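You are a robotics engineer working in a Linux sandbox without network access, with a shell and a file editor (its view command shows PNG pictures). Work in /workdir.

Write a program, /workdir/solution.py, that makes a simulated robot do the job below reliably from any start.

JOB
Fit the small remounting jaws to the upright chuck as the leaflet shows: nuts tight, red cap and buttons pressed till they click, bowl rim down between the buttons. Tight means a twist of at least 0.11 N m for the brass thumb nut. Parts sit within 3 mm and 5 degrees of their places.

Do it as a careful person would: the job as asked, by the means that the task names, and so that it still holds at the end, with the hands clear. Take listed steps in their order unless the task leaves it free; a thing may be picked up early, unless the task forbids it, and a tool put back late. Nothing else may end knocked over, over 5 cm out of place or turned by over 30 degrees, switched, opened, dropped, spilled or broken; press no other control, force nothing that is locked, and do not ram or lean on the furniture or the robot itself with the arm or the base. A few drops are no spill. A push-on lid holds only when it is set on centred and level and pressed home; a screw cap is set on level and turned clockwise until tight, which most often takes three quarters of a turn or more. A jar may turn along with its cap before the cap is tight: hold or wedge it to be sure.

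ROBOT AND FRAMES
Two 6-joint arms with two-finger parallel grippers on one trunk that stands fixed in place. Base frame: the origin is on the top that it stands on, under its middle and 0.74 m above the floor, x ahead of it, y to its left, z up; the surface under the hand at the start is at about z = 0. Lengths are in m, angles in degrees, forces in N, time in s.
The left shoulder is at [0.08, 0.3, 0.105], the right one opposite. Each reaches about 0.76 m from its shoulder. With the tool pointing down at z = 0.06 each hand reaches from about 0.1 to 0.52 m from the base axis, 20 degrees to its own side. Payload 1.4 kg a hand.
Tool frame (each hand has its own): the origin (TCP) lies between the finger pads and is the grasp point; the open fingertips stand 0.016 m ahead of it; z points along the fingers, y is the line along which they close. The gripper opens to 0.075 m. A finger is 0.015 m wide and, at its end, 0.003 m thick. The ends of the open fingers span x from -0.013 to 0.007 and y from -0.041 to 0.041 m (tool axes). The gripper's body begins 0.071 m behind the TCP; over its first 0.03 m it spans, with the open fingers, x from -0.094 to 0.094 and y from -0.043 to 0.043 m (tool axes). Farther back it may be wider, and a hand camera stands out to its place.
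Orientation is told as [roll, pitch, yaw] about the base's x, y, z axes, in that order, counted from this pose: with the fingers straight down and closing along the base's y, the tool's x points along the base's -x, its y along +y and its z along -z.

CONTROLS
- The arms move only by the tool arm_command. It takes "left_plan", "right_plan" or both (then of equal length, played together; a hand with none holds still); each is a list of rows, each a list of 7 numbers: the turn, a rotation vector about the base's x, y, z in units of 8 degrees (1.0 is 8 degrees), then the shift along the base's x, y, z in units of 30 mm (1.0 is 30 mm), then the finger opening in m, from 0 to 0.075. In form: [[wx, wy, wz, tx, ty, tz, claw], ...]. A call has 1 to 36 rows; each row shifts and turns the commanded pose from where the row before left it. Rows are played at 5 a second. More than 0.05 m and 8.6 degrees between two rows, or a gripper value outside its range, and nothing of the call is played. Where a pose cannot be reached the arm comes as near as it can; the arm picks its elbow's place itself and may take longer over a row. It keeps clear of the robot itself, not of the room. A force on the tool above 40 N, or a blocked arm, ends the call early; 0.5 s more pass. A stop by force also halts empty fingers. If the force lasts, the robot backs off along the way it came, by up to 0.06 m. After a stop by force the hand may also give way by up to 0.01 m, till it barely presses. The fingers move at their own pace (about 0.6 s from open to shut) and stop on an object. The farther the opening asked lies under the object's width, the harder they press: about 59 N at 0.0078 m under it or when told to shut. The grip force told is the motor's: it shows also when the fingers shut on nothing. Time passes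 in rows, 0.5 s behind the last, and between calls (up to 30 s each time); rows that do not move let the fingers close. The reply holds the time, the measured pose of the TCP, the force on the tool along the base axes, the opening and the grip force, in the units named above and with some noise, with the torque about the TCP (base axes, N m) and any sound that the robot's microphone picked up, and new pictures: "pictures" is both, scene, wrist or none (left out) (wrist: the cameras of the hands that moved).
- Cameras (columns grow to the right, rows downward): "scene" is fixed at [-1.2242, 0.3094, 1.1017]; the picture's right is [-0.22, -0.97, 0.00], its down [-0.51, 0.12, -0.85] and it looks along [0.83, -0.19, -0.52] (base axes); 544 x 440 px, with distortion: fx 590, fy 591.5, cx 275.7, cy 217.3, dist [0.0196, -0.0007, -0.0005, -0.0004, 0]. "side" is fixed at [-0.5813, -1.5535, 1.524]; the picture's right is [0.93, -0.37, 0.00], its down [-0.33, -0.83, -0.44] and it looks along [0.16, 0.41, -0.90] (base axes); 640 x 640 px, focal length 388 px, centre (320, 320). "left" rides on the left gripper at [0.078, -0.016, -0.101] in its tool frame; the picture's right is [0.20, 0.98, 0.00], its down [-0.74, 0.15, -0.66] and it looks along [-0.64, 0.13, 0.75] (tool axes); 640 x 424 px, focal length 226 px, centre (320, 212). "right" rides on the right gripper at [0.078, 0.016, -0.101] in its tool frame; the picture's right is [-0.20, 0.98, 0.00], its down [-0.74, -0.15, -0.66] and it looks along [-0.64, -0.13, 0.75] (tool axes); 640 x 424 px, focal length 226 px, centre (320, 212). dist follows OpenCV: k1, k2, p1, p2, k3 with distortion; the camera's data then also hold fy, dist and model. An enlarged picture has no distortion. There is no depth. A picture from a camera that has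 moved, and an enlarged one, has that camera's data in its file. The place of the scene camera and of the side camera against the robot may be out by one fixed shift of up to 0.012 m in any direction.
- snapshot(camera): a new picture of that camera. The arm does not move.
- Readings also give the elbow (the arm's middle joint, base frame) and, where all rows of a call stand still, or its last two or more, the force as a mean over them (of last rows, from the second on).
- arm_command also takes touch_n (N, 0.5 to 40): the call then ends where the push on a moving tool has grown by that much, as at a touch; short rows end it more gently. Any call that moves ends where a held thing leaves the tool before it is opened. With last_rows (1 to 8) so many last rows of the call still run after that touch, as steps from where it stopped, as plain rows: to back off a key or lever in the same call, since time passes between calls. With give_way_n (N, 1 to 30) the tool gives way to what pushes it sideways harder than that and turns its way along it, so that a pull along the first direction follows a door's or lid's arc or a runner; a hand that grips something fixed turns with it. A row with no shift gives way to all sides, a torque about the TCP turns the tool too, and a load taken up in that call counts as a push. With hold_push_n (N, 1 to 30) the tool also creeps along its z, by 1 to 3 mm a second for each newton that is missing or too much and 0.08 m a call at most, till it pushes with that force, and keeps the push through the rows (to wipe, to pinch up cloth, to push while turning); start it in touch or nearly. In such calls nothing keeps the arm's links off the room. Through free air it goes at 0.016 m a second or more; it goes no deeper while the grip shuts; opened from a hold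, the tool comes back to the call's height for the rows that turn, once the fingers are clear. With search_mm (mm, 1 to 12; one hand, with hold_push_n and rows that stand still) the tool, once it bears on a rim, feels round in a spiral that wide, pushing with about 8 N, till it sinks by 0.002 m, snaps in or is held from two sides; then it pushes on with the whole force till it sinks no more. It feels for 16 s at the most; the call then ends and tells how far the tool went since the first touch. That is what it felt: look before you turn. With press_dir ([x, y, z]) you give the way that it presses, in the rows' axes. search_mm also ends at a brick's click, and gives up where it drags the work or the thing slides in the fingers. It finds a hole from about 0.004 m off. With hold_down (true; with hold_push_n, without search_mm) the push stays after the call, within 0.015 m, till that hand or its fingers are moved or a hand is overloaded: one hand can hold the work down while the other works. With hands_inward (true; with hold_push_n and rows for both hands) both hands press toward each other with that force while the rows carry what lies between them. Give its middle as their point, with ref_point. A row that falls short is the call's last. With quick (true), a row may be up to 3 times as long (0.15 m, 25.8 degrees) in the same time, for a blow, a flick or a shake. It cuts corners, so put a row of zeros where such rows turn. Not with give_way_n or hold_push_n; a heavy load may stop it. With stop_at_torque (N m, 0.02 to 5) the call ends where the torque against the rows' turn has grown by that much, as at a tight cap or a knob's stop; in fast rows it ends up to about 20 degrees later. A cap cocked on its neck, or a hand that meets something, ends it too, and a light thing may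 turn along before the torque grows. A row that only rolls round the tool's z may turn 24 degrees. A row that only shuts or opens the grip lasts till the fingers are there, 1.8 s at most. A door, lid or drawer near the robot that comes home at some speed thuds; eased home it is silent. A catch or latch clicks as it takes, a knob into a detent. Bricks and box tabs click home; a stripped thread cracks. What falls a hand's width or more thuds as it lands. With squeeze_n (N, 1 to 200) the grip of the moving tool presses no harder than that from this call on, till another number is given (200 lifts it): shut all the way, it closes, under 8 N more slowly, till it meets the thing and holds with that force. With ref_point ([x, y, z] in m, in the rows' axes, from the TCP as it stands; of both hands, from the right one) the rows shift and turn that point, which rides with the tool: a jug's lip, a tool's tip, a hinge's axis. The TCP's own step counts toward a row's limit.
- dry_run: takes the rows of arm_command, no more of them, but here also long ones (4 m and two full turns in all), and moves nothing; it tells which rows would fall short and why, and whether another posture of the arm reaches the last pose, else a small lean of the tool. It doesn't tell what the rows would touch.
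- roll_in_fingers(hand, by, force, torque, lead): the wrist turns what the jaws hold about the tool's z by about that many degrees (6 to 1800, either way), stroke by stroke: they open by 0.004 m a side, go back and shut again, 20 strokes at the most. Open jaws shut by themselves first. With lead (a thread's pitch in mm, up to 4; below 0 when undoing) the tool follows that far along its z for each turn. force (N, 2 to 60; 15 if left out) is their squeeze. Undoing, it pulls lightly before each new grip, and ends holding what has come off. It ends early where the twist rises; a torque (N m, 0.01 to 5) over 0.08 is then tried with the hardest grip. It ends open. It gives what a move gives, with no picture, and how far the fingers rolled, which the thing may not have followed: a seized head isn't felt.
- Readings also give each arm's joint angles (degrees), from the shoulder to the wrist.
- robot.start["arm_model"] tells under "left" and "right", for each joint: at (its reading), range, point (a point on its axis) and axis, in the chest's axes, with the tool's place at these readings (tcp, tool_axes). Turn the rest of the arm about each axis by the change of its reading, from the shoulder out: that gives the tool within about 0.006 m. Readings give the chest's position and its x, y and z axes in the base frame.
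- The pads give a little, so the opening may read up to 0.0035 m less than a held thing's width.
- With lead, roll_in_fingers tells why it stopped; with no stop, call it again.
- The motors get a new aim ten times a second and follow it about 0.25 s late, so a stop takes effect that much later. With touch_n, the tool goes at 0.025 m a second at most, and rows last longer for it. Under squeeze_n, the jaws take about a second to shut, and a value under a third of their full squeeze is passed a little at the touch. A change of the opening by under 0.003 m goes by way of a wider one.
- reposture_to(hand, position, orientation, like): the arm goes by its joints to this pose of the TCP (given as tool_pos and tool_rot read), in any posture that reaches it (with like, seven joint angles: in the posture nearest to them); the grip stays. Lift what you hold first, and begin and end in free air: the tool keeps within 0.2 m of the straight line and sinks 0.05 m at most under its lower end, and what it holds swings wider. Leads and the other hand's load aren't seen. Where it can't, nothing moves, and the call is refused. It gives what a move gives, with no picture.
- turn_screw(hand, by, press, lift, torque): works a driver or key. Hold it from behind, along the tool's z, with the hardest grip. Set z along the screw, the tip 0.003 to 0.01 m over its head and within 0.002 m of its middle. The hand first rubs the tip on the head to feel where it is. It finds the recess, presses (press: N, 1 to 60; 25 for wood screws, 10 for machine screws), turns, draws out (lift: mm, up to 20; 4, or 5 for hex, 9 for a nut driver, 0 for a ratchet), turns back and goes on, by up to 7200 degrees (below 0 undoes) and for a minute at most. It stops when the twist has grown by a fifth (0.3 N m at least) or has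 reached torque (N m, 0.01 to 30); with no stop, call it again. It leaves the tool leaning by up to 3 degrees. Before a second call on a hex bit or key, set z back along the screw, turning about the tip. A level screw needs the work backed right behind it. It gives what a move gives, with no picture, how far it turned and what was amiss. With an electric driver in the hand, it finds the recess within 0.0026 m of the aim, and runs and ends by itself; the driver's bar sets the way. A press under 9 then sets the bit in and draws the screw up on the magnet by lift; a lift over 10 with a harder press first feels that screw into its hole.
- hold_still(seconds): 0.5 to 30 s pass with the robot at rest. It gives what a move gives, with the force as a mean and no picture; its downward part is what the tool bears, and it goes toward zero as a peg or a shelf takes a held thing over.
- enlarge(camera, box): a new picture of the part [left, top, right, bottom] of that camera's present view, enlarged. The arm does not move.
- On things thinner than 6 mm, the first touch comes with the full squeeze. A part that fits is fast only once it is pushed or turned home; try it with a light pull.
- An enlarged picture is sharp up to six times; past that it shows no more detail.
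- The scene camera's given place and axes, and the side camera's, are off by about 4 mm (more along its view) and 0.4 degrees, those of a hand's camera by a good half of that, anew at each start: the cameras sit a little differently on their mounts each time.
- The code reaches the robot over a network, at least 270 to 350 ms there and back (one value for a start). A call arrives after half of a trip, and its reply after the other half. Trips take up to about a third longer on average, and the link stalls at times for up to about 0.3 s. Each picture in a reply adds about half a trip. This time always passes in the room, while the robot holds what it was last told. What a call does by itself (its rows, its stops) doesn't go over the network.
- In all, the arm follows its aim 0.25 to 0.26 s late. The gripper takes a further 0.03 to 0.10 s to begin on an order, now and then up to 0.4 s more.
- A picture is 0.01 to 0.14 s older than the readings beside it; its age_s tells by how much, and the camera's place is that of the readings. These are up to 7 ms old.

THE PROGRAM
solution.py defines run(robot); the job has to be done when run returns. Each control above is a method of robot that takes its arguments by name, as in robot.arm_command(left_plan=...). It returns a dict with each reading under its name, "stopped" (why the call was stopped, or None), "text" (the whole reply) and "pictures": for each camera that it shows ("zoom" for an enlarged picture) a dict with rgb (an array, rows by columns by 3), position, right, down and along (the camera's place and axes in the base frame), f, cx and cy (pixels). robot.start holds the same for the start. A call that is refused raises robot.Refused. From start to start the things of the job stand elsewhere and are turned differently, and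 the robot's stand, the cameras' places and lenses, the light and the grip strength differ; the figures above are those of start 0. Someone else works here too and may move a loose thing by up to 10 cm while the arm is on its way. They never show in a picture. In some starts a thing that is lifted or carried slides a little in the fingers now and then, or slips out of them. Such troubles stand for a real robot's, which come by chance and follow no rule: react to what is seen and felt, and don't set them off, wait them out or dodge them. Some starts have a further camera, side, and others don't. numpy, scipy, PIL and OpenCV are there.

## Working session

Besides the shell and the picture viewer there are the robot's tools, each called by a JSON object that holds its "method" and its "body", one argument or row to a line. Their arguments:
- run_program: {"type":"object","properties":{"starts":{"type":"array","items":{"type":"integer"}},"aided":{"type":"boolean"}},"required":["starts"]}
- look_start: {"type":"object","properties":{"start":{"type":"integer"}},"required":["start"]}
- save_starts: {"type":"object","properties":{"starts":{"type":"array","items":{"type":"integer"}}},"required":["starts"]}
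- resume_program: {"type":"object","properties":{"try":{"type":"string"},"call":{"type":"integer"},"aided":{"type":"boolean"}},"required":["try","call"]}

Start 0 reads:
t: 0.0
left_tool_pos: [0.3985, 0.2946, 0.1159]
left_tool_rot: [-0.5, 0.3, 0.1]
left_force: [-0.8, -0.3, -0.7]
left_moment: [0.01, 0.01, -0.01]
left_opening: 0.075
left_finger_force: 0.1
left_joint angles: [0.6, 25.0, 0.0, 76.1, 79.2, 89.5, 0.7]
left_elbow: [0.1886, 0.2991, 0.3419]
right_tool_pos: [0.3986, -0.295, 0.121]
right_tool_rot: [0.5, 1.2, -0.2]
right_force: [0.2, -0.1, 0.7]
right_moment: [0.01, -0.01, -0.01]
right_opening: 0.0753
right_finger_force: 0.0
right_joint angles: [0.5, 26.1, 0.0, 73.6, 81.6, 89.5, 0.7]
right_elbow: [0.1989, -0.2976, 0.3439]
chest position: [0.0002, -0.0001, 0.105]
chest axes: [[1.0, 0.0, 0.0], [0.0, 1.0, 0.0], [0.0, 0.0, 1.0]]
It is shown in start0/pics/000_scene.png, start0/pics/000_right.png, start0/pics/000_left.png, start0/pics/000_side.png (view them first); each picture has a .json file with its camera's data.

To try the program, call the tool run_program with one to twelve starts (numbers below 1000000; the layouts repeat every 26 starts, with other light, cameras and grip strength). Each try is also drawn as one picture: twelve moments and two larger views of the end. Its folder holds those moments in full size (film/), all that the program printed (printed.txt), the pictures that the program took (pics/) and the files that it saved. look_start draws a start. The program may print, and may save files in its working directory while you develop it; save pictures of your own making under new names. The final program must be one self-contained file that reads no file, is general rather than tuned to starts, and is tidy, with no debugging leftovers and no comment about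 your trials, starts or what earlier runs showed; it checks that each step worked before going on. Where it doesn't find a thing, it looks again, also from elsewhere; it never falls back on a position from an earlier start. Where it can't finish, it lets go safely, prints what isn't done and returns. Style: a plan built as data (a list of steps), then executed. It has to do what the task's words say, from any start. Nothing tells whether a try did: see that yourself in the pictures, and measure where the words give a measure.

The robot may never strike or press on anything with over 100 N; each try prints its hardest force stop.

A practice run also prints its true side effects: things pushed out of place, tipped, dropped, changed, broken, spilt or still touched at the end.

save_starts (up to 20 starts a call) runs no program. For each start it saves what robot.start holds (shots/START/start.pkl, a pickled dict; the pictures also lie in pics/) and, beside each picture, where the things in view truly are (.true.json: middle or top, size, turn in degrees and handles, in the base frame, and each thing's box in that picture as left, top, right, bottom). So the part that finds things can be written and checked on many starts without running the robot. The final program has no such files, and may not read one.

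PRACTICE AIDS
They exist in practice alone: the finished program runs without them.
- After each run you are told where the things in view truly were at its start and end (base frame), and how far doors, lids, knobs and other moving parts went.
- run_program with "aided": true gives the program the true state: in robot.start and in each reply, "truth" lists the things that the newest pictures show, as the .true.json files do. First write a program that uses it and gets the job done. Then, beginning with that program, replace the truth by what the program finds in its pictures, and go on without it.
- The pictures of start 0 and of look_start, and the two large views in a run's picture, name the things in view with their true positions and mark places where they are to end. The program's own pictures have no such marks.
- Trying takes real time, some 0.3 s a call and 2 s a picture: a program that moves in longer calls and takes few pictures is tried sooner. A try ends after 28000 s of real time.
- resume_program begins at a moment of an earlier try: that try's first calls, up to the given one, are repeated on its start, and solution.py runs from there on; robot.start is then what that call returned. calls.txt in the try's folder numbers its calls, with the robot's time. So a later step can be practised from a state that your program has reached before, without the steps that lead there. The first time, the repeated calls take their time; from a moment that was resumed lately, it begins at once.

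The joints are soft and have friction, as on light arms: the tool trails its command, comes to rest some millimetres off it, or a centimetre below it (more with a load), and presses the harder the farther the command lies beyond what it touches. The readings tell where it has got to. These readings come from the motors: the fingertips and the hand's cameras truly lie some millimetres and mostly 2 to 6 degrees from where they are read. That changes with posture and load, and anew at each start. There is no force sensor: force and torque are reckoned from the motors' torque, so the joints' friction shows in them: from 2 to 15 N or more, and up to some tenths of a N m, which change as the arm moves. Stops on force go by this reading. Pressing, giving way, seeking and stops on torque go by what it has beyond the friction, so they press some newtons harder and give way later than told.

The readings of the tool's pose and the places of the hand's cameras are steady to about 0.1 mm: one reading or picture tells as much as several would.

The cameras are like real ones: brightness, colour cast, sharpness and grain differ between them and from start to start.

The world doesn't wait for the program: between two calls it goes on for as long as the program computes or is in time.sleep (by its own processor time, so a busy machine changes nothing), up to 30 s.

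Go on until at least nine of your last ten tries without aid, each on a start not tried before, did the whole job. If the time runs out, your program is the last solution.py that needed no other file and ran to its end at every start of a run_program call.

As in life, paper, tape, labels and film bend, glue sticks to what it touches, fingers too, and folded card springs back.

```bash
cd /workdir; ls -laR . | head -100; cat start0/pics/*.json; nproc; free -g; python3 --version
```

```text
.:
total 16
drwxr-xr-x  4 agent agent 4096 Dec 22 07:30 .
drwxr-xr-x 22 root  root  4096 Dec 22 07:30 ..
drwxr-xr-x  2 agent agent 4096 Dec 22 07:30 pics
drwxr-xr-x  3 agent agent 4096 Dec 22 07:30 start0

./pics:
total 8
drwxr-xr-x 2 agent agent 4096 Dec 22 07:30 .
drwxr-xr-x 4 agent agent 4096 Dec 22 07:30 ..

./start0:
total 12
drwxr-xr-x 3 agent agent 4096 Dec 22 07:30 .
drwxr-xr-x 4 agent agent 4096 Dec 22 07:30 ..
drwxr-xr-x 2 agent agent 4096 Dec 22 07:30 pics

./start0/pics:
total 1580
drwxr-xr-x 2 agent agent   4096 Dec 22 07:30 .
drwxr-xr-x 3 agent agent   4096 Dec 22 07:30 ..
-rw-r--r-- 1 agent agent    198 Jan  1  1970 000_left.json
-rw-r--r-- 1 agent agent 328630 Jan  1  1970 000_left.png
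-rw-r--r-- 1 agent agent    199 Jan  1  1970 000_right.json
-rw-r--r-- 1 agent agent 350460 Jan  1  1970 000_right.png
-rw-r--r-- 1 agent agent    280 Jan  1  1970 000_scene.json
-rw-r--r-- 1 agent agent 306891 Jan  1  1970 000_scene.png
-rw-r--r-- 1 agent agent    199 Jan  1  1970 000_side.json
-rw-r--r-- 1 agent agent 599274 Jan  1  1970 000_side.png
{"position": [0.3204, 0.2779, 0.2156], "right": [-0.2056, 0.9786, -0.0083], "down": [0.7408, 0.1613, 0.6522], "along": [0.6395, 0.1279, -0.758], "f": 226.5, "cx": 320.0, "cy": 212.0, "age_s": 0.048}{"position": [0.3225, -0.2804, 0.223], "right": [0.2056, 0.9786, 0.0043], "down": [0.7512, -0.1607, 0.6401], "along": [0.6272, -0.1284, -0.7682], "f": 226.5, "cx": 320.0, "cy": 212.0, "age_s": 0.038}{"position": [-1.2242, 0.3094, 1.1017], "right": [-0.2227, -0.9749, 0.0], "down": [-0.5063, 0.1157, -0.8545], "along": [0.8331, -0.1903, -0.5194], "f": 590.0, "cx": 275.7, "cy": 217.3, "fy": 591.5, "dist": [0.0196, -0.0007, -0.0005, -0.0004, 0], "model": "radial", "age_s": 0.093}{"position": [-0.5813, -1.5535, 1.524], "right": [0.9296, -0.3685, 0.0], "down": [-0.3308, -0.8345, -0.4407], "along": [0.1624, 0.4097, -0.8976], "f": 388.0, "cx": 320.0, "cy": 320.0, "age_s": 0.078}2
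               total        used        free      shared  buff/cache   available
Mem:               3           0           3           0           0           3
Swap:              0           0           0
Python 3.13.15
```

View /workdir/start0/pics/000_scene.png

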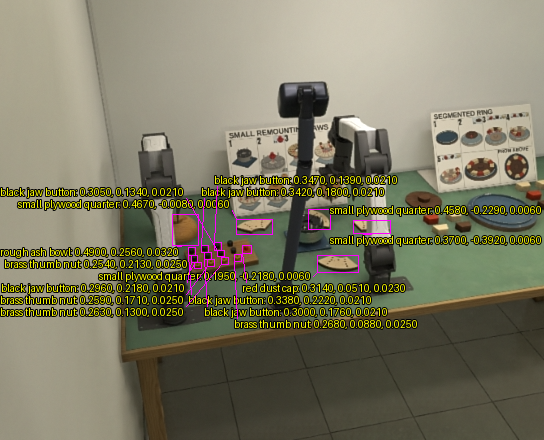

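View /workdir/start0/pics/000_right.png

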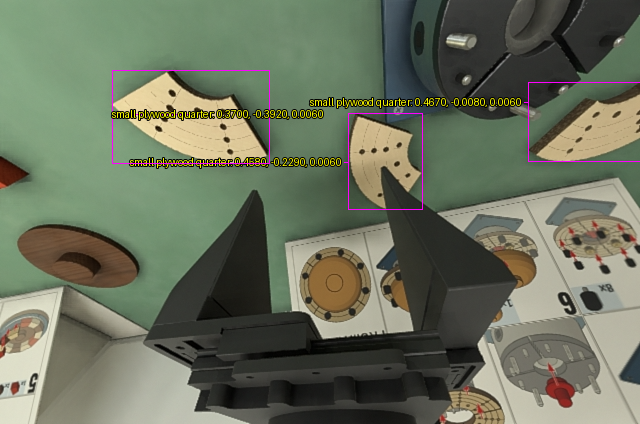

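View /workdir/start0/pics/000_left.png

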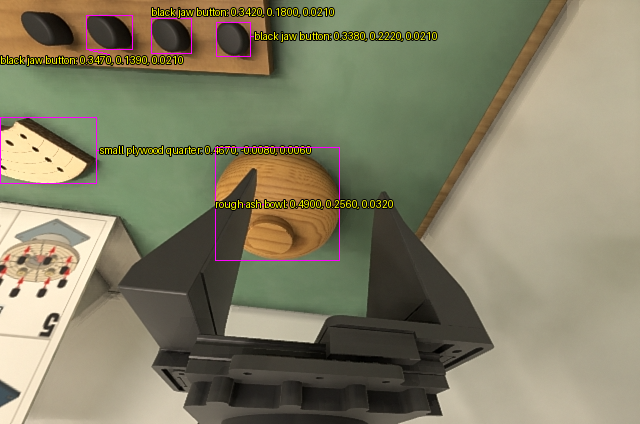

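View /workdir/start0/pics/000_side.png

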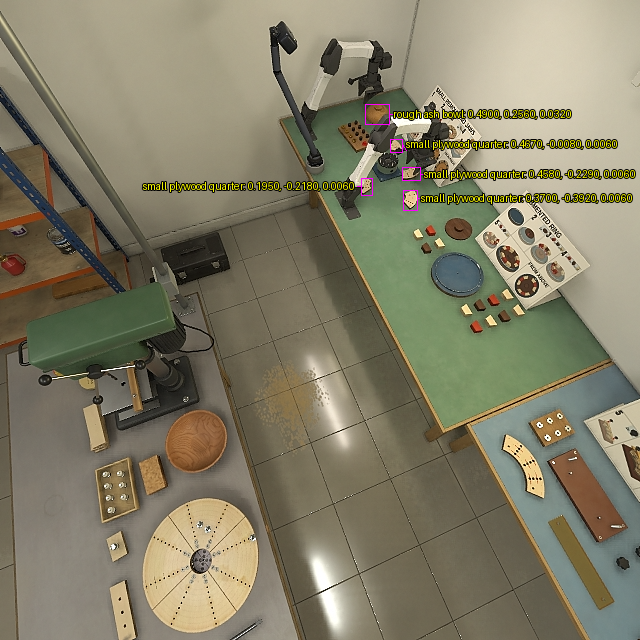

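{"method": "save_starts", "body": {
  "starts": [0,1,2,3,4,5,6,7,8,9,10,11,12]
}}

```text
shots/0: start.pkl, pics/000_scene.true.json, pics/000_right.true.json, pics/000_left.true.json, pics/000_side.true.json
shots/1: start.pkl, pics/000_scene.true.json, pics/000_right.true.json, pics/000_left.true.json, pics/000_side.true.json
shots/2: start.pkl, pics/000_scene.true.json, pics/000_right.true.json, pics/000_left.true.json, pics/000_side.true.json
shots/3: start.pkl, pics/000_scene.true.json, pics/000_right.true.json, pics/000_left.true.json, pics/000_side.true.json
shots/4: start.pkl, pics/000_scene.true.json, pics/000_right.true.json, pics/000_left.true.json, pics/000_side.true.json
shots/5: start.pkl, pics/000_scene.true.json, pics/000_right.true.json, pics/000_left.true.json, pics/000_side.true.json
shots/6: start.pkl, pics/000_scene.true.json, pics/000_right.true.json, pics/000_left.true.json, pics/000_side.true.json
shots/7: start.pkl, pics/000_scene.true.json, pics/000_right.true.json, pics/000_left.true.json, pics/000_side.true.json
shots/8: start.pkl, pics/000_scene.true.json, pics/000_right.true.json, pics/000_left.true.json, pics/000_side.true.json
shots/9: start.pkl, pics/000_scene.true.json, pics/000_right.true.json, pics/000_left.true.json, pics/000_side.true.json
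shots/10: start.pkl, pics/000_scene.true.json, pics/000_right.true.json, pics/000_left.true.json, pics/000_side.true.json
shots/11: start.pkl, pics/000_scene.true.json, pics/000_right.true.json, pics/000_left.true.json, pics/000_side.true.json
shots/12: start.pkl, pics/000_scene.true.json, pics/000_right.true.json, pics/000_left.true.json, pics/000_side.true.json
```

{"method": "look_start", "body": {
  "start": 1
}}

```text
t: 0.0
left_tool_pos: [0.398, 0.2947, 0.1106]
left_tool_rot: [-0.6, 0.5, 0.3]
left_force: [-0.7, -0.2, -0.6]
left_moment: [0.0, 0.03, -0.01]
left_opening: 0.0751
left_finger_force: 0.1
left_joint angles: [0.5, 25.0, 0.0, 77.3, 78.1, 89.4, 0.8]
left_elbow: [0.1923, 0.2989, 0.3456]
right_tool_pos: [0.3991, -0.2949, 0.1197]
right_tool_rot: [0.6, 1.1, -0.2]
right_force: [0.3, 0.2, 0.4]
right_moment: [-0.04, 0.01, 0.0]
right_opening: 0.075
right_finger_force: 0.0
right_joint angles: [0.5, 26.0, 0.0, 73.9, 81.1, 89.4, 0.7]
right_elbow: [0.1945, -0.2971, 0.3429]
chest position: [-0.0001, 0.0001, 0.1049]
chest axes: [[1.0, 0.0, 0.0], [0.0, 1.0, 0.0], [0.0, 0.0, 1.0]]
pictures: runs/002_start1/pics/000_scene.png, runs/002_start1/pics/000_right.png, runs/002_start1/pics/000_left.png, runs/002_start1/pics/000_side.png
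```

```bash
cd /workdir; ls shots/0 shots/0/pics; for f in shots/0/pics/*.true.json; do echo $f; cat $f; echo; done; python3 -c "
import pickle
s=pickle.load(open('shots/0/start.pkl','rb'))
for k,v in s.items():
    if k=='pictures':
        for c,p in v.items(): print(c,{a:(b.shape if a=='rgb' else b) for a,b in p.items()})
    else: print(k,v)
"; pip list 2>/dev/null
```

```text
shots/0:
pics
start.pkl

shots/0/pics:
000_left.json
000_left.png
000_left.true.json
000_right.json
000_right.png
000_right.true.json
000_scene.json
000_scene.png
000_scene.true.json
000_side.json
000_side.png
000_side.true.json
shots/0/pics/000_left.true.json
{"time_s": 0.0, "things": [{"name": "small plywood quarter", "centre": [0.195, -0.218, 0.006], "size": [0.129, 0.068, 0.012], "yaw": 64.0, "tilt": 0, "foot_top_z": [0.0, 0.012]}, {"name": "small plywood quarter", "centre": [0.458, -0.229, 0.006], "size": [0.129, 0.068, 0.012], "yaw": -166.0, "tilt": 0, "foot_top_z": [0.0, 0.012]}, {"name": "small plywood quarter", "centre": [0.37, -0.392, 0.006], "size": [0.129, 0.068, 0.012], "yaw": -125.0, "tilt": 0, "foot_top_z": [0.0, 0.012]}, {"name": "small plywood quarter", "centre": [0.467, -0.008, 0.006], "size": [0.129, 0.068, 0.012], "yaw": -83.0, "tilt": 0, "foot_top_z": [0.0, 0.012], "box": [0, 117, 96, 183]}, {"name": "rough ash bowl", "centre": [0.49, 0.256, 0.032], "size": [0.14, 0.14, 0.063], "yaw": -92.0, "tilt": 0, "foot_top_z": [0.0, 0.063], "box": [215, 147, 339, 260]}, {"name": "red dust cap", "centre": [0.314, 0.051, 0.023], "size": [0.03, 0.03, 0.025], "yaw": -84.0, "tilt": 0, "foot_top_z": [0.01, 0.035]}, {"name": "brass thumb nut", "centre": [0.254, 0.213, 0.025], "size": [0.022, 0.022, 0.014], "yaw": -84.0, "tilt": 0, "foot_top_z": [0.018, 0.032]}, {"name": "black jaw button",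 "centre": [0.296, 0.218, 0.021], "size": [0.018, 0.018, 0.026], "yaw": -84.0, "tilt": 0, "foot_top_z": [0.008, 0.034]}, {"name": "black jaw button", "centre": [0.338, 0.222, 0.021], "size": [0.018, 0.018, 0.026], "yaw": -84.0, "tilt": 0, "foot_top_z": [0.008, 0.034], "box": [216, 22, 250, 56]}, {"name": "brass thumb nut", "centre": [0.259, 0.171, 0.025], "size": [0.022, 0.022, 0.014], "yaw": -84.0, "tilt": 0, "foot_top_z": [0.018, 0.032]}, {"name": "black jaw button", "centre": [0.3, 0.176, 0.021], "size": [0.018, 0.018, 0.026], "yaw": -84.0, "tilt": 0, "foot_top_z": [0.008, 0.034]}, {"name": "black jaw button", "centre": [0.342, 0.18, 0.021], "size": [0.018, 0.018, 0.026], "yaw": -84.0, "tilt": 0, "foot_top_z": [0.008, 0.034], "box": [151, 18, 191, 53]}, {"name": "brass thumb nut", "centre": [0.263, 0.13, 0.025], "size": [0.022, 0.022, 0.014], "yaw": -84.0, "tilt": 0, "foot_top_z": [0.018, 0.032]}, {"name": "black jaw button", "centre": [0.305, 0.134, 0.021], "size": [0.018, 0.018, 0.026], "yaw": -84.0, "tilt": 0, "foot_top_z": [0.008, 0.034]}, {"name": "black jaw button", "centre": [0.347, 0.139, 0.021], "size": [0.018, 0.018, 0.026], "yaw": -84.0, "tilt": 0, "foot_top_z": [0.008, 0.034], "box": [86, 15, 132, 49]}, {"name": "brass thumb nut", "centre": [0.268, 0.088, 0.025], "size": [0.022, 0.022, 0.014], "yaw": -84.0, "tilt": 0, "foot_top_z": [0.018, 0.032]}]}
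shots/0/pics/000_right.true.json
{"time_s": 0.0, "things": [{"name": "small plywood quarter", "centre": [0.195, -0.218, 0.006], "size": [0.129, 0.068, 0.012], "yaw": 64.0, "tilt": 0, "foot_top_z": [0.0, 0.012]}, {"name": "small plywood quarter", "centre": [0.458, -0.229, 0.006], "size": [0.129, 0.068, 0.012], "yaw": -166.0, "tilt": 0, "foot_top_z": [0.0, 0.012], "box": [348, 113, 422, 209]}, {"name": "small plywood quarter", "centre": [0.37, -0.392, 0.006], "size": [0.129, 0.068, 0.012], "yaw": -125.0, "tilt": 0, "foot_top_z": [0.0, 0.012], "box": [112, 70, 269, 163]}, {"name": "small plywood quarter", "centre": [0.467, -0.008, 0.006], "size": [0.129, 0.068, 0.012], "yaw": -83.0, "tilt": 0, "foot_top_z": [0.0, 0.012], "box": [528, 82, 640, 161]}, {"name": "rough ash bowl", "centre": [0.49, 0.256, 0.032], "size": [0.14, 0.14, 0.063], "yaw": -92.0, "tilt": 0, "foot_top_z": [0.0, 0.063]}, {"name": "red dust cap", "centre": [0.314, 0.051, 0.023], "size": [0.03, 0.03, 0.025], "yaw": -84.0, "tilt": 0, "foot_top_z": [0.01, 0.035]}, {"name": "brass thumb nut", "centre": [0.254, 0.213, 0.025], "size": [0.022, 0.022, 0.014], "yaw": -84.0, "tilt": 0, "foot_top_z": [0.018, 0.032]}, {"name": "black jaw button", "centre": [0.296, 0.218, 0.021], "size": [0.018, 0.018, 0.026], "yaw": -84.0, "tilt": 0, "foot_top_z": [0.008, 0.034]}, {"name": "black jaw button", "centre": [0.338, 0.222, 0.021], "size": [0.018, 0.018, 0.026], "yaw": -84.0, "tilt": 0, "foot_top_z": [0.008, 0.034]}, {"name": "brass thumb nut", "centre": [0.259, 0.171, 0.025], "size": [0.022, 0.022, 0.014], "yaw": -84.0, "tilt": 0, "foot_top_z": [0.018, 0.032]}, {"name": "black jaw button", "centre": [0.3, 0.176, 0.021], "size": [0.018, 0.018, 0.026], "yaw": -84.0, "tilt": 0, "foot_top_z": [0.008, 0.034]}, {"name": "black jaw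 button", "centre": [0.342, 0.18, 0.021], "size": [0.018, 0.018, 0.026], "yaw": -84.0, "tilt": 0, "foot_top_z": [0.008, 0.034]}, {"name": "brass thumb nut", "centre": [0.263, 0.13, 0.025], "size": [0.022, 0.022, 0.014], "yaw": -84.0, "tilt": 0, "foot_top_z": [0.018, 0.032]}, {"name": "black jaw button", "centre": [0.305, 0.134, 0.021], "size": [0.018, 0.018, 0.026], "yaw": -84.0, "tilt": 0, "foot_top_z": [0.008, 0.034]}, {"name": "black jaw button", "centre": [0.347, 0.139, 0.021], "size": [0.018, 0.018, 0.026], "yaw": -84.0, "tilt": 0, "foot_top_z": [0.008, 0.034]}, {"name": "brass thumb nut", "centre": [0.268, 0.088, 0.025], "size": [0.022, 0.022, 0.014], "yaw": -84.0, "tilt": 0, "foot_top_z": [0.018, 0.032]}]}
shots/0/pics/000_scene.true.json
{"time_s": 0.0, "things": [{"name": "small plywood quarter", "centre": [0.195, -0.218, 0.006], "size": [0.129, 0.068, 0.012], "yaw": 64.0, "tilt": 0, "foot_top_z": [0.0, 0.012], "box": [317, 255, 358, 272]}, {"name": "small plywood quarter", "centre": [0.458, -0.229, 0.006], "size": [0.129, 0.068, 0.012], "yaw": -166.0, "tilt": 0, "foot_top_z": [0.0, 0.012], "box": [308, 209, 330, 229]}, {"name": "small plywood quarter", "centre": [0.37, -0.392, 0.006], "size": [0.129, 0.068, 0.012], "yaw": -125.0, "tilt": 0, "foot_top_z": [0.0, 0.012], "box": [353, 220, 390, 233]}, {"name": "small plywood quarter", "centre": [0.467, -0.008, 0.006], "size": [0.129, 0.068, 0.012], "yaw": -83.0, "tilt": 0, "foot_top_z": [0.0, 0.012], "box": [236, 219, 272, 234]}, {"name": "rough ash bowl", "centre": [0.49, 0.256, 0.032], "size": [0.14, 0.14, 0.063], "yaw": -92.0, "tilt": 0, "foot_top_z": [0.0, 0.063], "box": [172, 214, 198, 245]}, {"name": "red dust cap", "centre": [0.314, 0.051, 0.023], "size": [0.03, 0.03, 0.025], "yaw": -84.0, "tilt": 0, "foot_top_z":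 [0.01, 0.035], "box": [242, 245, 251, 253]}, {"name": "brass thumb nut", "centre": [0.254, 0.213, 0.025], "size": [0.022, 0.022, 0.014], "yaw": -84.0, "tilt": 0, "foot_top_z": [0.018, 0.032], "box": [194, 262, 201, 268]}, {"name": "black jaw button", "centre": [0.296, 0.218, 0.021], "size": [0.018, 0.018, 0.026], "yaw": -84.0, "tilt": 0, "foot_top_z": [0.008, 0.034], "box": [191, 255, 197, 262]}, {"name": "black jaw button", "centre": [0.338, 0.222, 0.021], "size": [0.018, 0.018, 0.026], "yaw": -84.0, "tilt": 0, "foot_top_z": [0.008, 0.034], "box": [188, 247, 195, 255]}, {"name": "brass thumb nut", "centre": [0.259, 0.171, 0.025], "size": [0.022, 0.022, 0.014], "yaw": -84.0, "tilt": 0, "foot_top_z": [0.018, 0.032], "box": [207, 259, 214, 266]}, {"name": "black jaw button", "centre": [0.3, 0.176, 0.021], "size": [0.018, 0.018, 0.026], "yaw": -84.0, "tilt": 0, "foot_top_z": [0.008, 0.034], "box": [204, 252, 211, 259]}, {"name": "black jaw button", "centre": [0.342, 0.18, 0.021], "size": [0.018, 0.018, 0.026], "yaw": -84.0, "tilt": 0, "foot_top_z": [0.008, 0.034], "box": [201, 245, 208, 252]}, {"name": "brass thumb nut", "centre": [0.263, 0.13, 0.025], "size": [0.022, 0.022, 0.014], "yaw": -84.0, "tilt": 0, "foot_top_z": [0.018, 0.032], "box": [221, 257, 228, 264]}, {"name": "black jaw button", "centre": [0.305, 0.134, 0.021], "size": [0.018, 0.018, 0.026], "yaw": -84.0, "tilt": 0, "foot_top_z": [0.008, 0.034], "box": [217, 250, 224, 256]}, {"name": "black jaw button", "centre": [0.347, 0.139, 0.021], "size": [0.018, 0.018, 0.026], "yaw": -84.0, "tilt": 0, "foot_top_z": [0.008, 0.034], "box": [214, 242, 221, 250]}, {"name": "brass thumb nut", "centre": [0.268, 0.088, 0.025], "size": [0.022, 0.022, 0.014], "yaw": -84.0, "tilt": 0, "foot_top_z": [0.018, 0.032], "box": [234,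 254, 241, 261]}]}
shots/0/pics/000_side.true.json
{"time_s": 0.0, "things": [{"name": "small plywood quarter", "centre": [0.195, -0.218, 0.006], "size": [0.129, 0.068, 0.012], "yaw": 64.0, "tilt": 0, "foot_top_z": [0.0, 0.012], "box": [361, 178, 372, 195]}, {"name": "small plywood quarter", "centre": [0.458, -0.229, 0.006], "size": [0.129, 0.068, 0.012], "yaw": -166.0, "tilt": 0, "foot_top_z": [0.0, 0.012], "box": [402, 167, 420, 180]}, {"name": "small plywood quarter", "centre": [0.37, -0.392, 0.006], "size": [0.129, 0.068, 0.012], "yaw": -125.0, "tilt": 0, "foot_top_z": [0.0, 0.012], "box": [403, 190, 417, 210]}, {"name": "small plywood quarter", "centre": [0.467, -0.008, 0.006], "size": [0.129, 0.068, 0.012], "yaw": -83.0, "tilt": 0, "foot_top_z": [0.0, 0.012], "box": [390, 139, 402, 152]}, {"name": "rough ash bowl", "centre": [0.49, 0.256, 0.032], "size": [0.14, 0.14, 0.063], "yaw": -92.0, "tilt": 0, "foot_top_z": [0.0, 0.063], "box": [365, 104, 389, 124]}, {"name": "red dust cap", "centre": [0.314, 0.051, 0.023], "size": [0.03, 0.03, 0.025], "yaw": -84.0, "tilt": 0, "foot_top_z": [0.01, 0.035]}, {"name": "brass thumb nut", "centre": [0.254, 0.213, 0.025], "size": [0.022, 0.022, 0.014], "yaw": -84.0, "tilt": 0, "foot_top_z": [0.018, 0.032]}, {"name": "black jaw button", "centre": [0.296, 0.218, 0.021], "size": [0.018, 0.018, 0.026], "yaw": -84.0, "tilt": 0, "foot_top_z": [0.008, 0.034]}, {"name": "black jaw button", "centre": [0.338, 0.222, 0.021], "size": [0.018, 0.018, 0.026], "yaw": -84.0, "tilt": 0, "foot_top_z": [0.008, 0.034]}, {"name": "brass thumb nut", "centre": [0.259, 0.171, 0.025], "size": [0.022, 0.022, 0.014], "yaw": -84.0, "tilt": 0, "foot_top_z": [0.018, 0.032]}, {"name": "black jaw button", "centre": [0.3, 0.176, 0.021], "size": [0.018, 0.018, 0.026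], "yaw": -84.0, "tilt": 0, "foot_top_z": [0.008, 0.034]}, {"name": "black jaw button", "centre": [0.342, 0.18, 0.021], "size": [0.018, 0.018, 0.026], "yaw": -84.0, "tilt": 0, "foot_top_z": [0.008, 0.034]}, {"name": "brass thumb nut", "centre": [0.263, 0.13, 0.025], "size": [0.022, 0.022, 0.014], "yaw": -84.0, "tilt": 0, "foot_top_z": [0.018, 0.032]}, {"name": "black jaw button", "centre": [0.305, 0.134, 0.021], "size": [0.018, 0.018, 0.026], "yaw": -84.0, "tilt": 0, "foot_top_z": [0.008, 0.034]}, {"name": "black jaw button", "centre": [0.347, 0.139, 0.021], "size": [0.018, 0.018, 0.026], "yaw": -84.0, "tilt": 0, "foot_top_z": [0.008, 0.034]}, {"name": "brass thumb nut", "centre": [0.268, 0.088, 0.025], "size": [0.022, 0.022, 0.014], "yaw": -84.0, "tilt": 0, "foot_top_z": [0.018, 0.032]}]}
stopped None
text t: 0.0
left_tool_pos: [0.3985, 0.2946, 0.1159]
left_tool_rot: [-0.5, 0.3, 0.1]
left_force: [-0.8, -0.3, -0.7]
left_moment: [0.01, 0.01, -0.01]
left_opening: 0.075
left_finger_force: 0.1
left_joint angles: [0.6, 25.0, 0.0, 76.1, 79.2, 89.5, 0.7]
left_elbow: [0.1886, 0.2991, 0.3419]
right_tool_pos: [0.3986, -0.295, 0.121]
right_tool_rot: [0.5, 1.2, -0.2]
right_force: [0.2, -0.1, 0.7]
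right_moment: [0.01, -0.01, -0.01]
right_opening: 0.0753
right_finger_force: 0.0
right_joint angles: [0.5, 26.1, 0.0, 73.6, 81.6, 89.5, 0.7]
right_elbow: [0.1989, -0.2976, 0.3439]
chest position: [0.0002, -0.0001, 0.105]
chest axes: [[1.0, 0.0, 0.0], [0.0, 1.0, 0.0], [0.0, 0.0, 1.0]]
t 0.0
left_tool_pos [0.3985, 0.2946, 0.1159]
left_tool_rot [-0.5, 0.3, 0.1]
left_force [-0.8, -0.3, -0.7]
left_moment [0.01, 0.01, -0.01]
left_opening 0.075
left_finger_force 0.1
left_joint angles [0.6, 25.0, 0.0, 76.1, 79.2, 89.5, 0.7]
left_elbow [0.1886, 0.2991, 0.3419]
right_tool_pos [0.3986, -0.295, 0.121]
right_tool_rot [0.5, 1.2, -0.2]
right_force [0.2, -0.1, 0.7]
right_moment [0.01, -0.01, -0.01]
right_opening 0.0753
right_finger_force 0.0
right_joint angles [0.5, 26.1, 0.0, 73.6, 81.6, 89.5, 0.7]
right_elbow [0.1989, -0.2976, 0.3439]
chest position [0.0002, -0.0001, 0.105]
chest axes [[1.0, 0.0, 0.0], [0.0, 1.0, 0.0], [0.0, 0.0, 1.0]]
scene {'position': array([-1.2242,  0.3094,  1.1017]), 'right': array([-0.2227, -0.9749,  0.    ]), 'down': array([-0.5063,  0.1157, -0.8545]), 'along': array([ 0.8331, -0.1903, -0.5194]), 'f': 590.0, 'cx': 275.7, 'cy': 217.3, 'fy': 591.5, 'dist': array([ 0.0196, -0.0007, -0.0005, -0.0004,  0.    ]), 'model': 'radial', 'age_s': 0.093, 'rgb': (440, 544, 3)}
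right {'position': array([ 0.3225, -0.2804,  0.223 ]), 'right': array([0.2056, 0.9786, 0.0043]), 'down': array([ 0.7512, -0.1607,  0.6401]), 'along': array([ 0.6272, -0.1284, -0.7682]), 'f': 226.5, 'cx': 320.0, 'cy': 212.0, 'age_s': 0.038, 'rgb': (424, 640, 3)}
left {'position': array([0.3204, 0.2779, 0.2156]), 'right': array([-0.2056,  0.9786, -0.0083]), 'down': array([0.7408, 0.1613, 0.6522]), 'along': array([ 0.6395,  0.1279, -0.758 ]), 'f': 226.5, 'cx': 320.0, 'cy': 212.0, 'age_s': 0.048, 'rgb': (424, 640, 3)}
side {'position': array([-0.5813, -1.5535,  1.524 ]), 'right': array([ 0.9296, -0.3685,  0.    ]), 'down': array([-0.3308, -0.8345, -0.4407]), 'along': array([ 0.1624,  0.4097, -0.8976]), 'f': 388.0, 'cx': 320.0, 'cy': 320.0, 'age_s': 0.078, 'rgb': (640, 640, 3)}
arm_model {'left': {'at': [0.57, 25.01, 0.0, 76.09, 79.18, 89.48, 0.67], 'range': [[-148.0, 173.0], [-88.0, 118.0], [0.0, 0.0], [2.0, 175.0], [-88.0, 88.0], [2.0, 178.0], [-118.0, 118.0]], 'point': [[0.06, 0.3, -0.0409], [0.08, 0.2998, 0.0], [0.08, 0.2998, 0.0], [0.1916, 0.2987, 0.2393], [0.4436, 0.2962, 0.251], [0.4827, 0.2958, 0.1768], [0.443, 0.2959, 0.1417]], 'axis': [[0.0, 0.0, -1.0], [0.0099, 1.0, 0.0], [0.0, 0.0, 0.0], [0.0099, 1.0, 0.0], [0.0099, 1.0, 0.0], [0.9999, -0.0099, -0.005], [0.0051, 0.0091, 0.9999]], 'slides': [False, False, False, False, False, False, False], 'tcp': [0.3984, 0.2946, 0.0109], 'tool_axes': [[-1.0, -0.0018, 0.0051], [-0.0019, 1.0, -0.0091], [-0.0051, -0.0091, -0.9999]]}, 'right': {'at': [0.48, 26.08, 0.0, 73.58, 81.57, 89.47, 0.68], 'range': [[-148.0, 173.0], [-88.0, 118.0], [0.0, 0.0], [2.0, 175.0], [-88.0, 88.0], [2.0, 178.0], [-118.0, 118.0]], 'point': [[0.06, -0.3, -0.0409], [0.08, -0.2998, 0.0], [0.08, -0.2998, 0.0], [0.196, -0.2988, 0.2372], [0.4476, -0.2967, 0.2552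], [0.4855, -0.2964, 0.1804], [0.4453, -0.2965, 0.146]], 'axis': [[0.0, 0.0, 1.0], [-0.0083, 1.0, 0.0], [0.0, 0.0, 0.0], [-0.0083, 1.0, 0.0], [-0.0083, 1.0, 0.0], [-0.9997, -0.0083, 0.0213], [-0.0214, 0.0092, -0.9997]], 'slides': [False, False, False, False, False, False, False], 'tcp': [0.3985, -0.2951, 0.0159], 'tool_axes': [[-0.9998, 0.0036, 0.0214], [0.0037, 1.0, 0.0091], [-0.0214, 0.0092, -0.9997]]}}
```

{"method": "save_starts", "body": {
  "starts": [13,14,15,16,17,18,19,20,21,22,23,24,25]
}}

```text
shots/13: start.pkl, pics/000_scene.true.json, pics/000_right.true.json, pics/000_left.true.json, pics/000_side.true.json
shots/14: start.pkl, pics/000_scene.true.json, pics/000_right.true.json, pics/000_left.true.json, pics/000_side.true.json
shots/15: start.pkl, pics/000_scene.true.json, pics/000_right.true.json, pics/000_left.true.json, pics/000_side.true.json
shots/16: start.pkl, pics/000_scene.true.json, pics/000_right.true.json, pics/000_left.true.json, pics/000_side.true.json
shots/17: start.pkl, pics/000_scene.true.json, pics/000_right.true.json, pics/000_left.true.json, pics/000_side.true.json
shots/18: start.pkl, pics/000_scene.true.json, pics/000_right.true.json, pics/000_left.true.json, pics/000_side.true.json
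shots/19: start.pkl, pics/000_scene.true.json, pics/000_right.true.json, pics/000_left.true.json, pics/000_side.true.json
shots/20: start.pkl, pics/000_scene.true.json, pics/000_right.true.json, pics/000_left.true.json, pics/000_side.true.json
shots/21: start.pkl, pics/000_scene.true.json, pics/000_right.true.json, pics/000_left.true.json, pics/000_side.true.json
shots/22: start.pkl, pics/000_scene.true.json, pics/000_right.true.json, pics/000_left.true.json, pics/000_side.true.json
shots/23: start.pkl, pics/000_scene.true.json, pics/000_right.true.json, pics/000_left.true.json, pics/000_side.true.json
shots/24: start.pkl, pics/000_scene.true.json, pics/000_right.true.json, pics/000_left.true.json, pics/000_side.true.json
shots/25: start.pkl, pics/000_scene.true.json, pics/000_right.true.json, pics/000_left.true.json, pics/000_side.true.json
```

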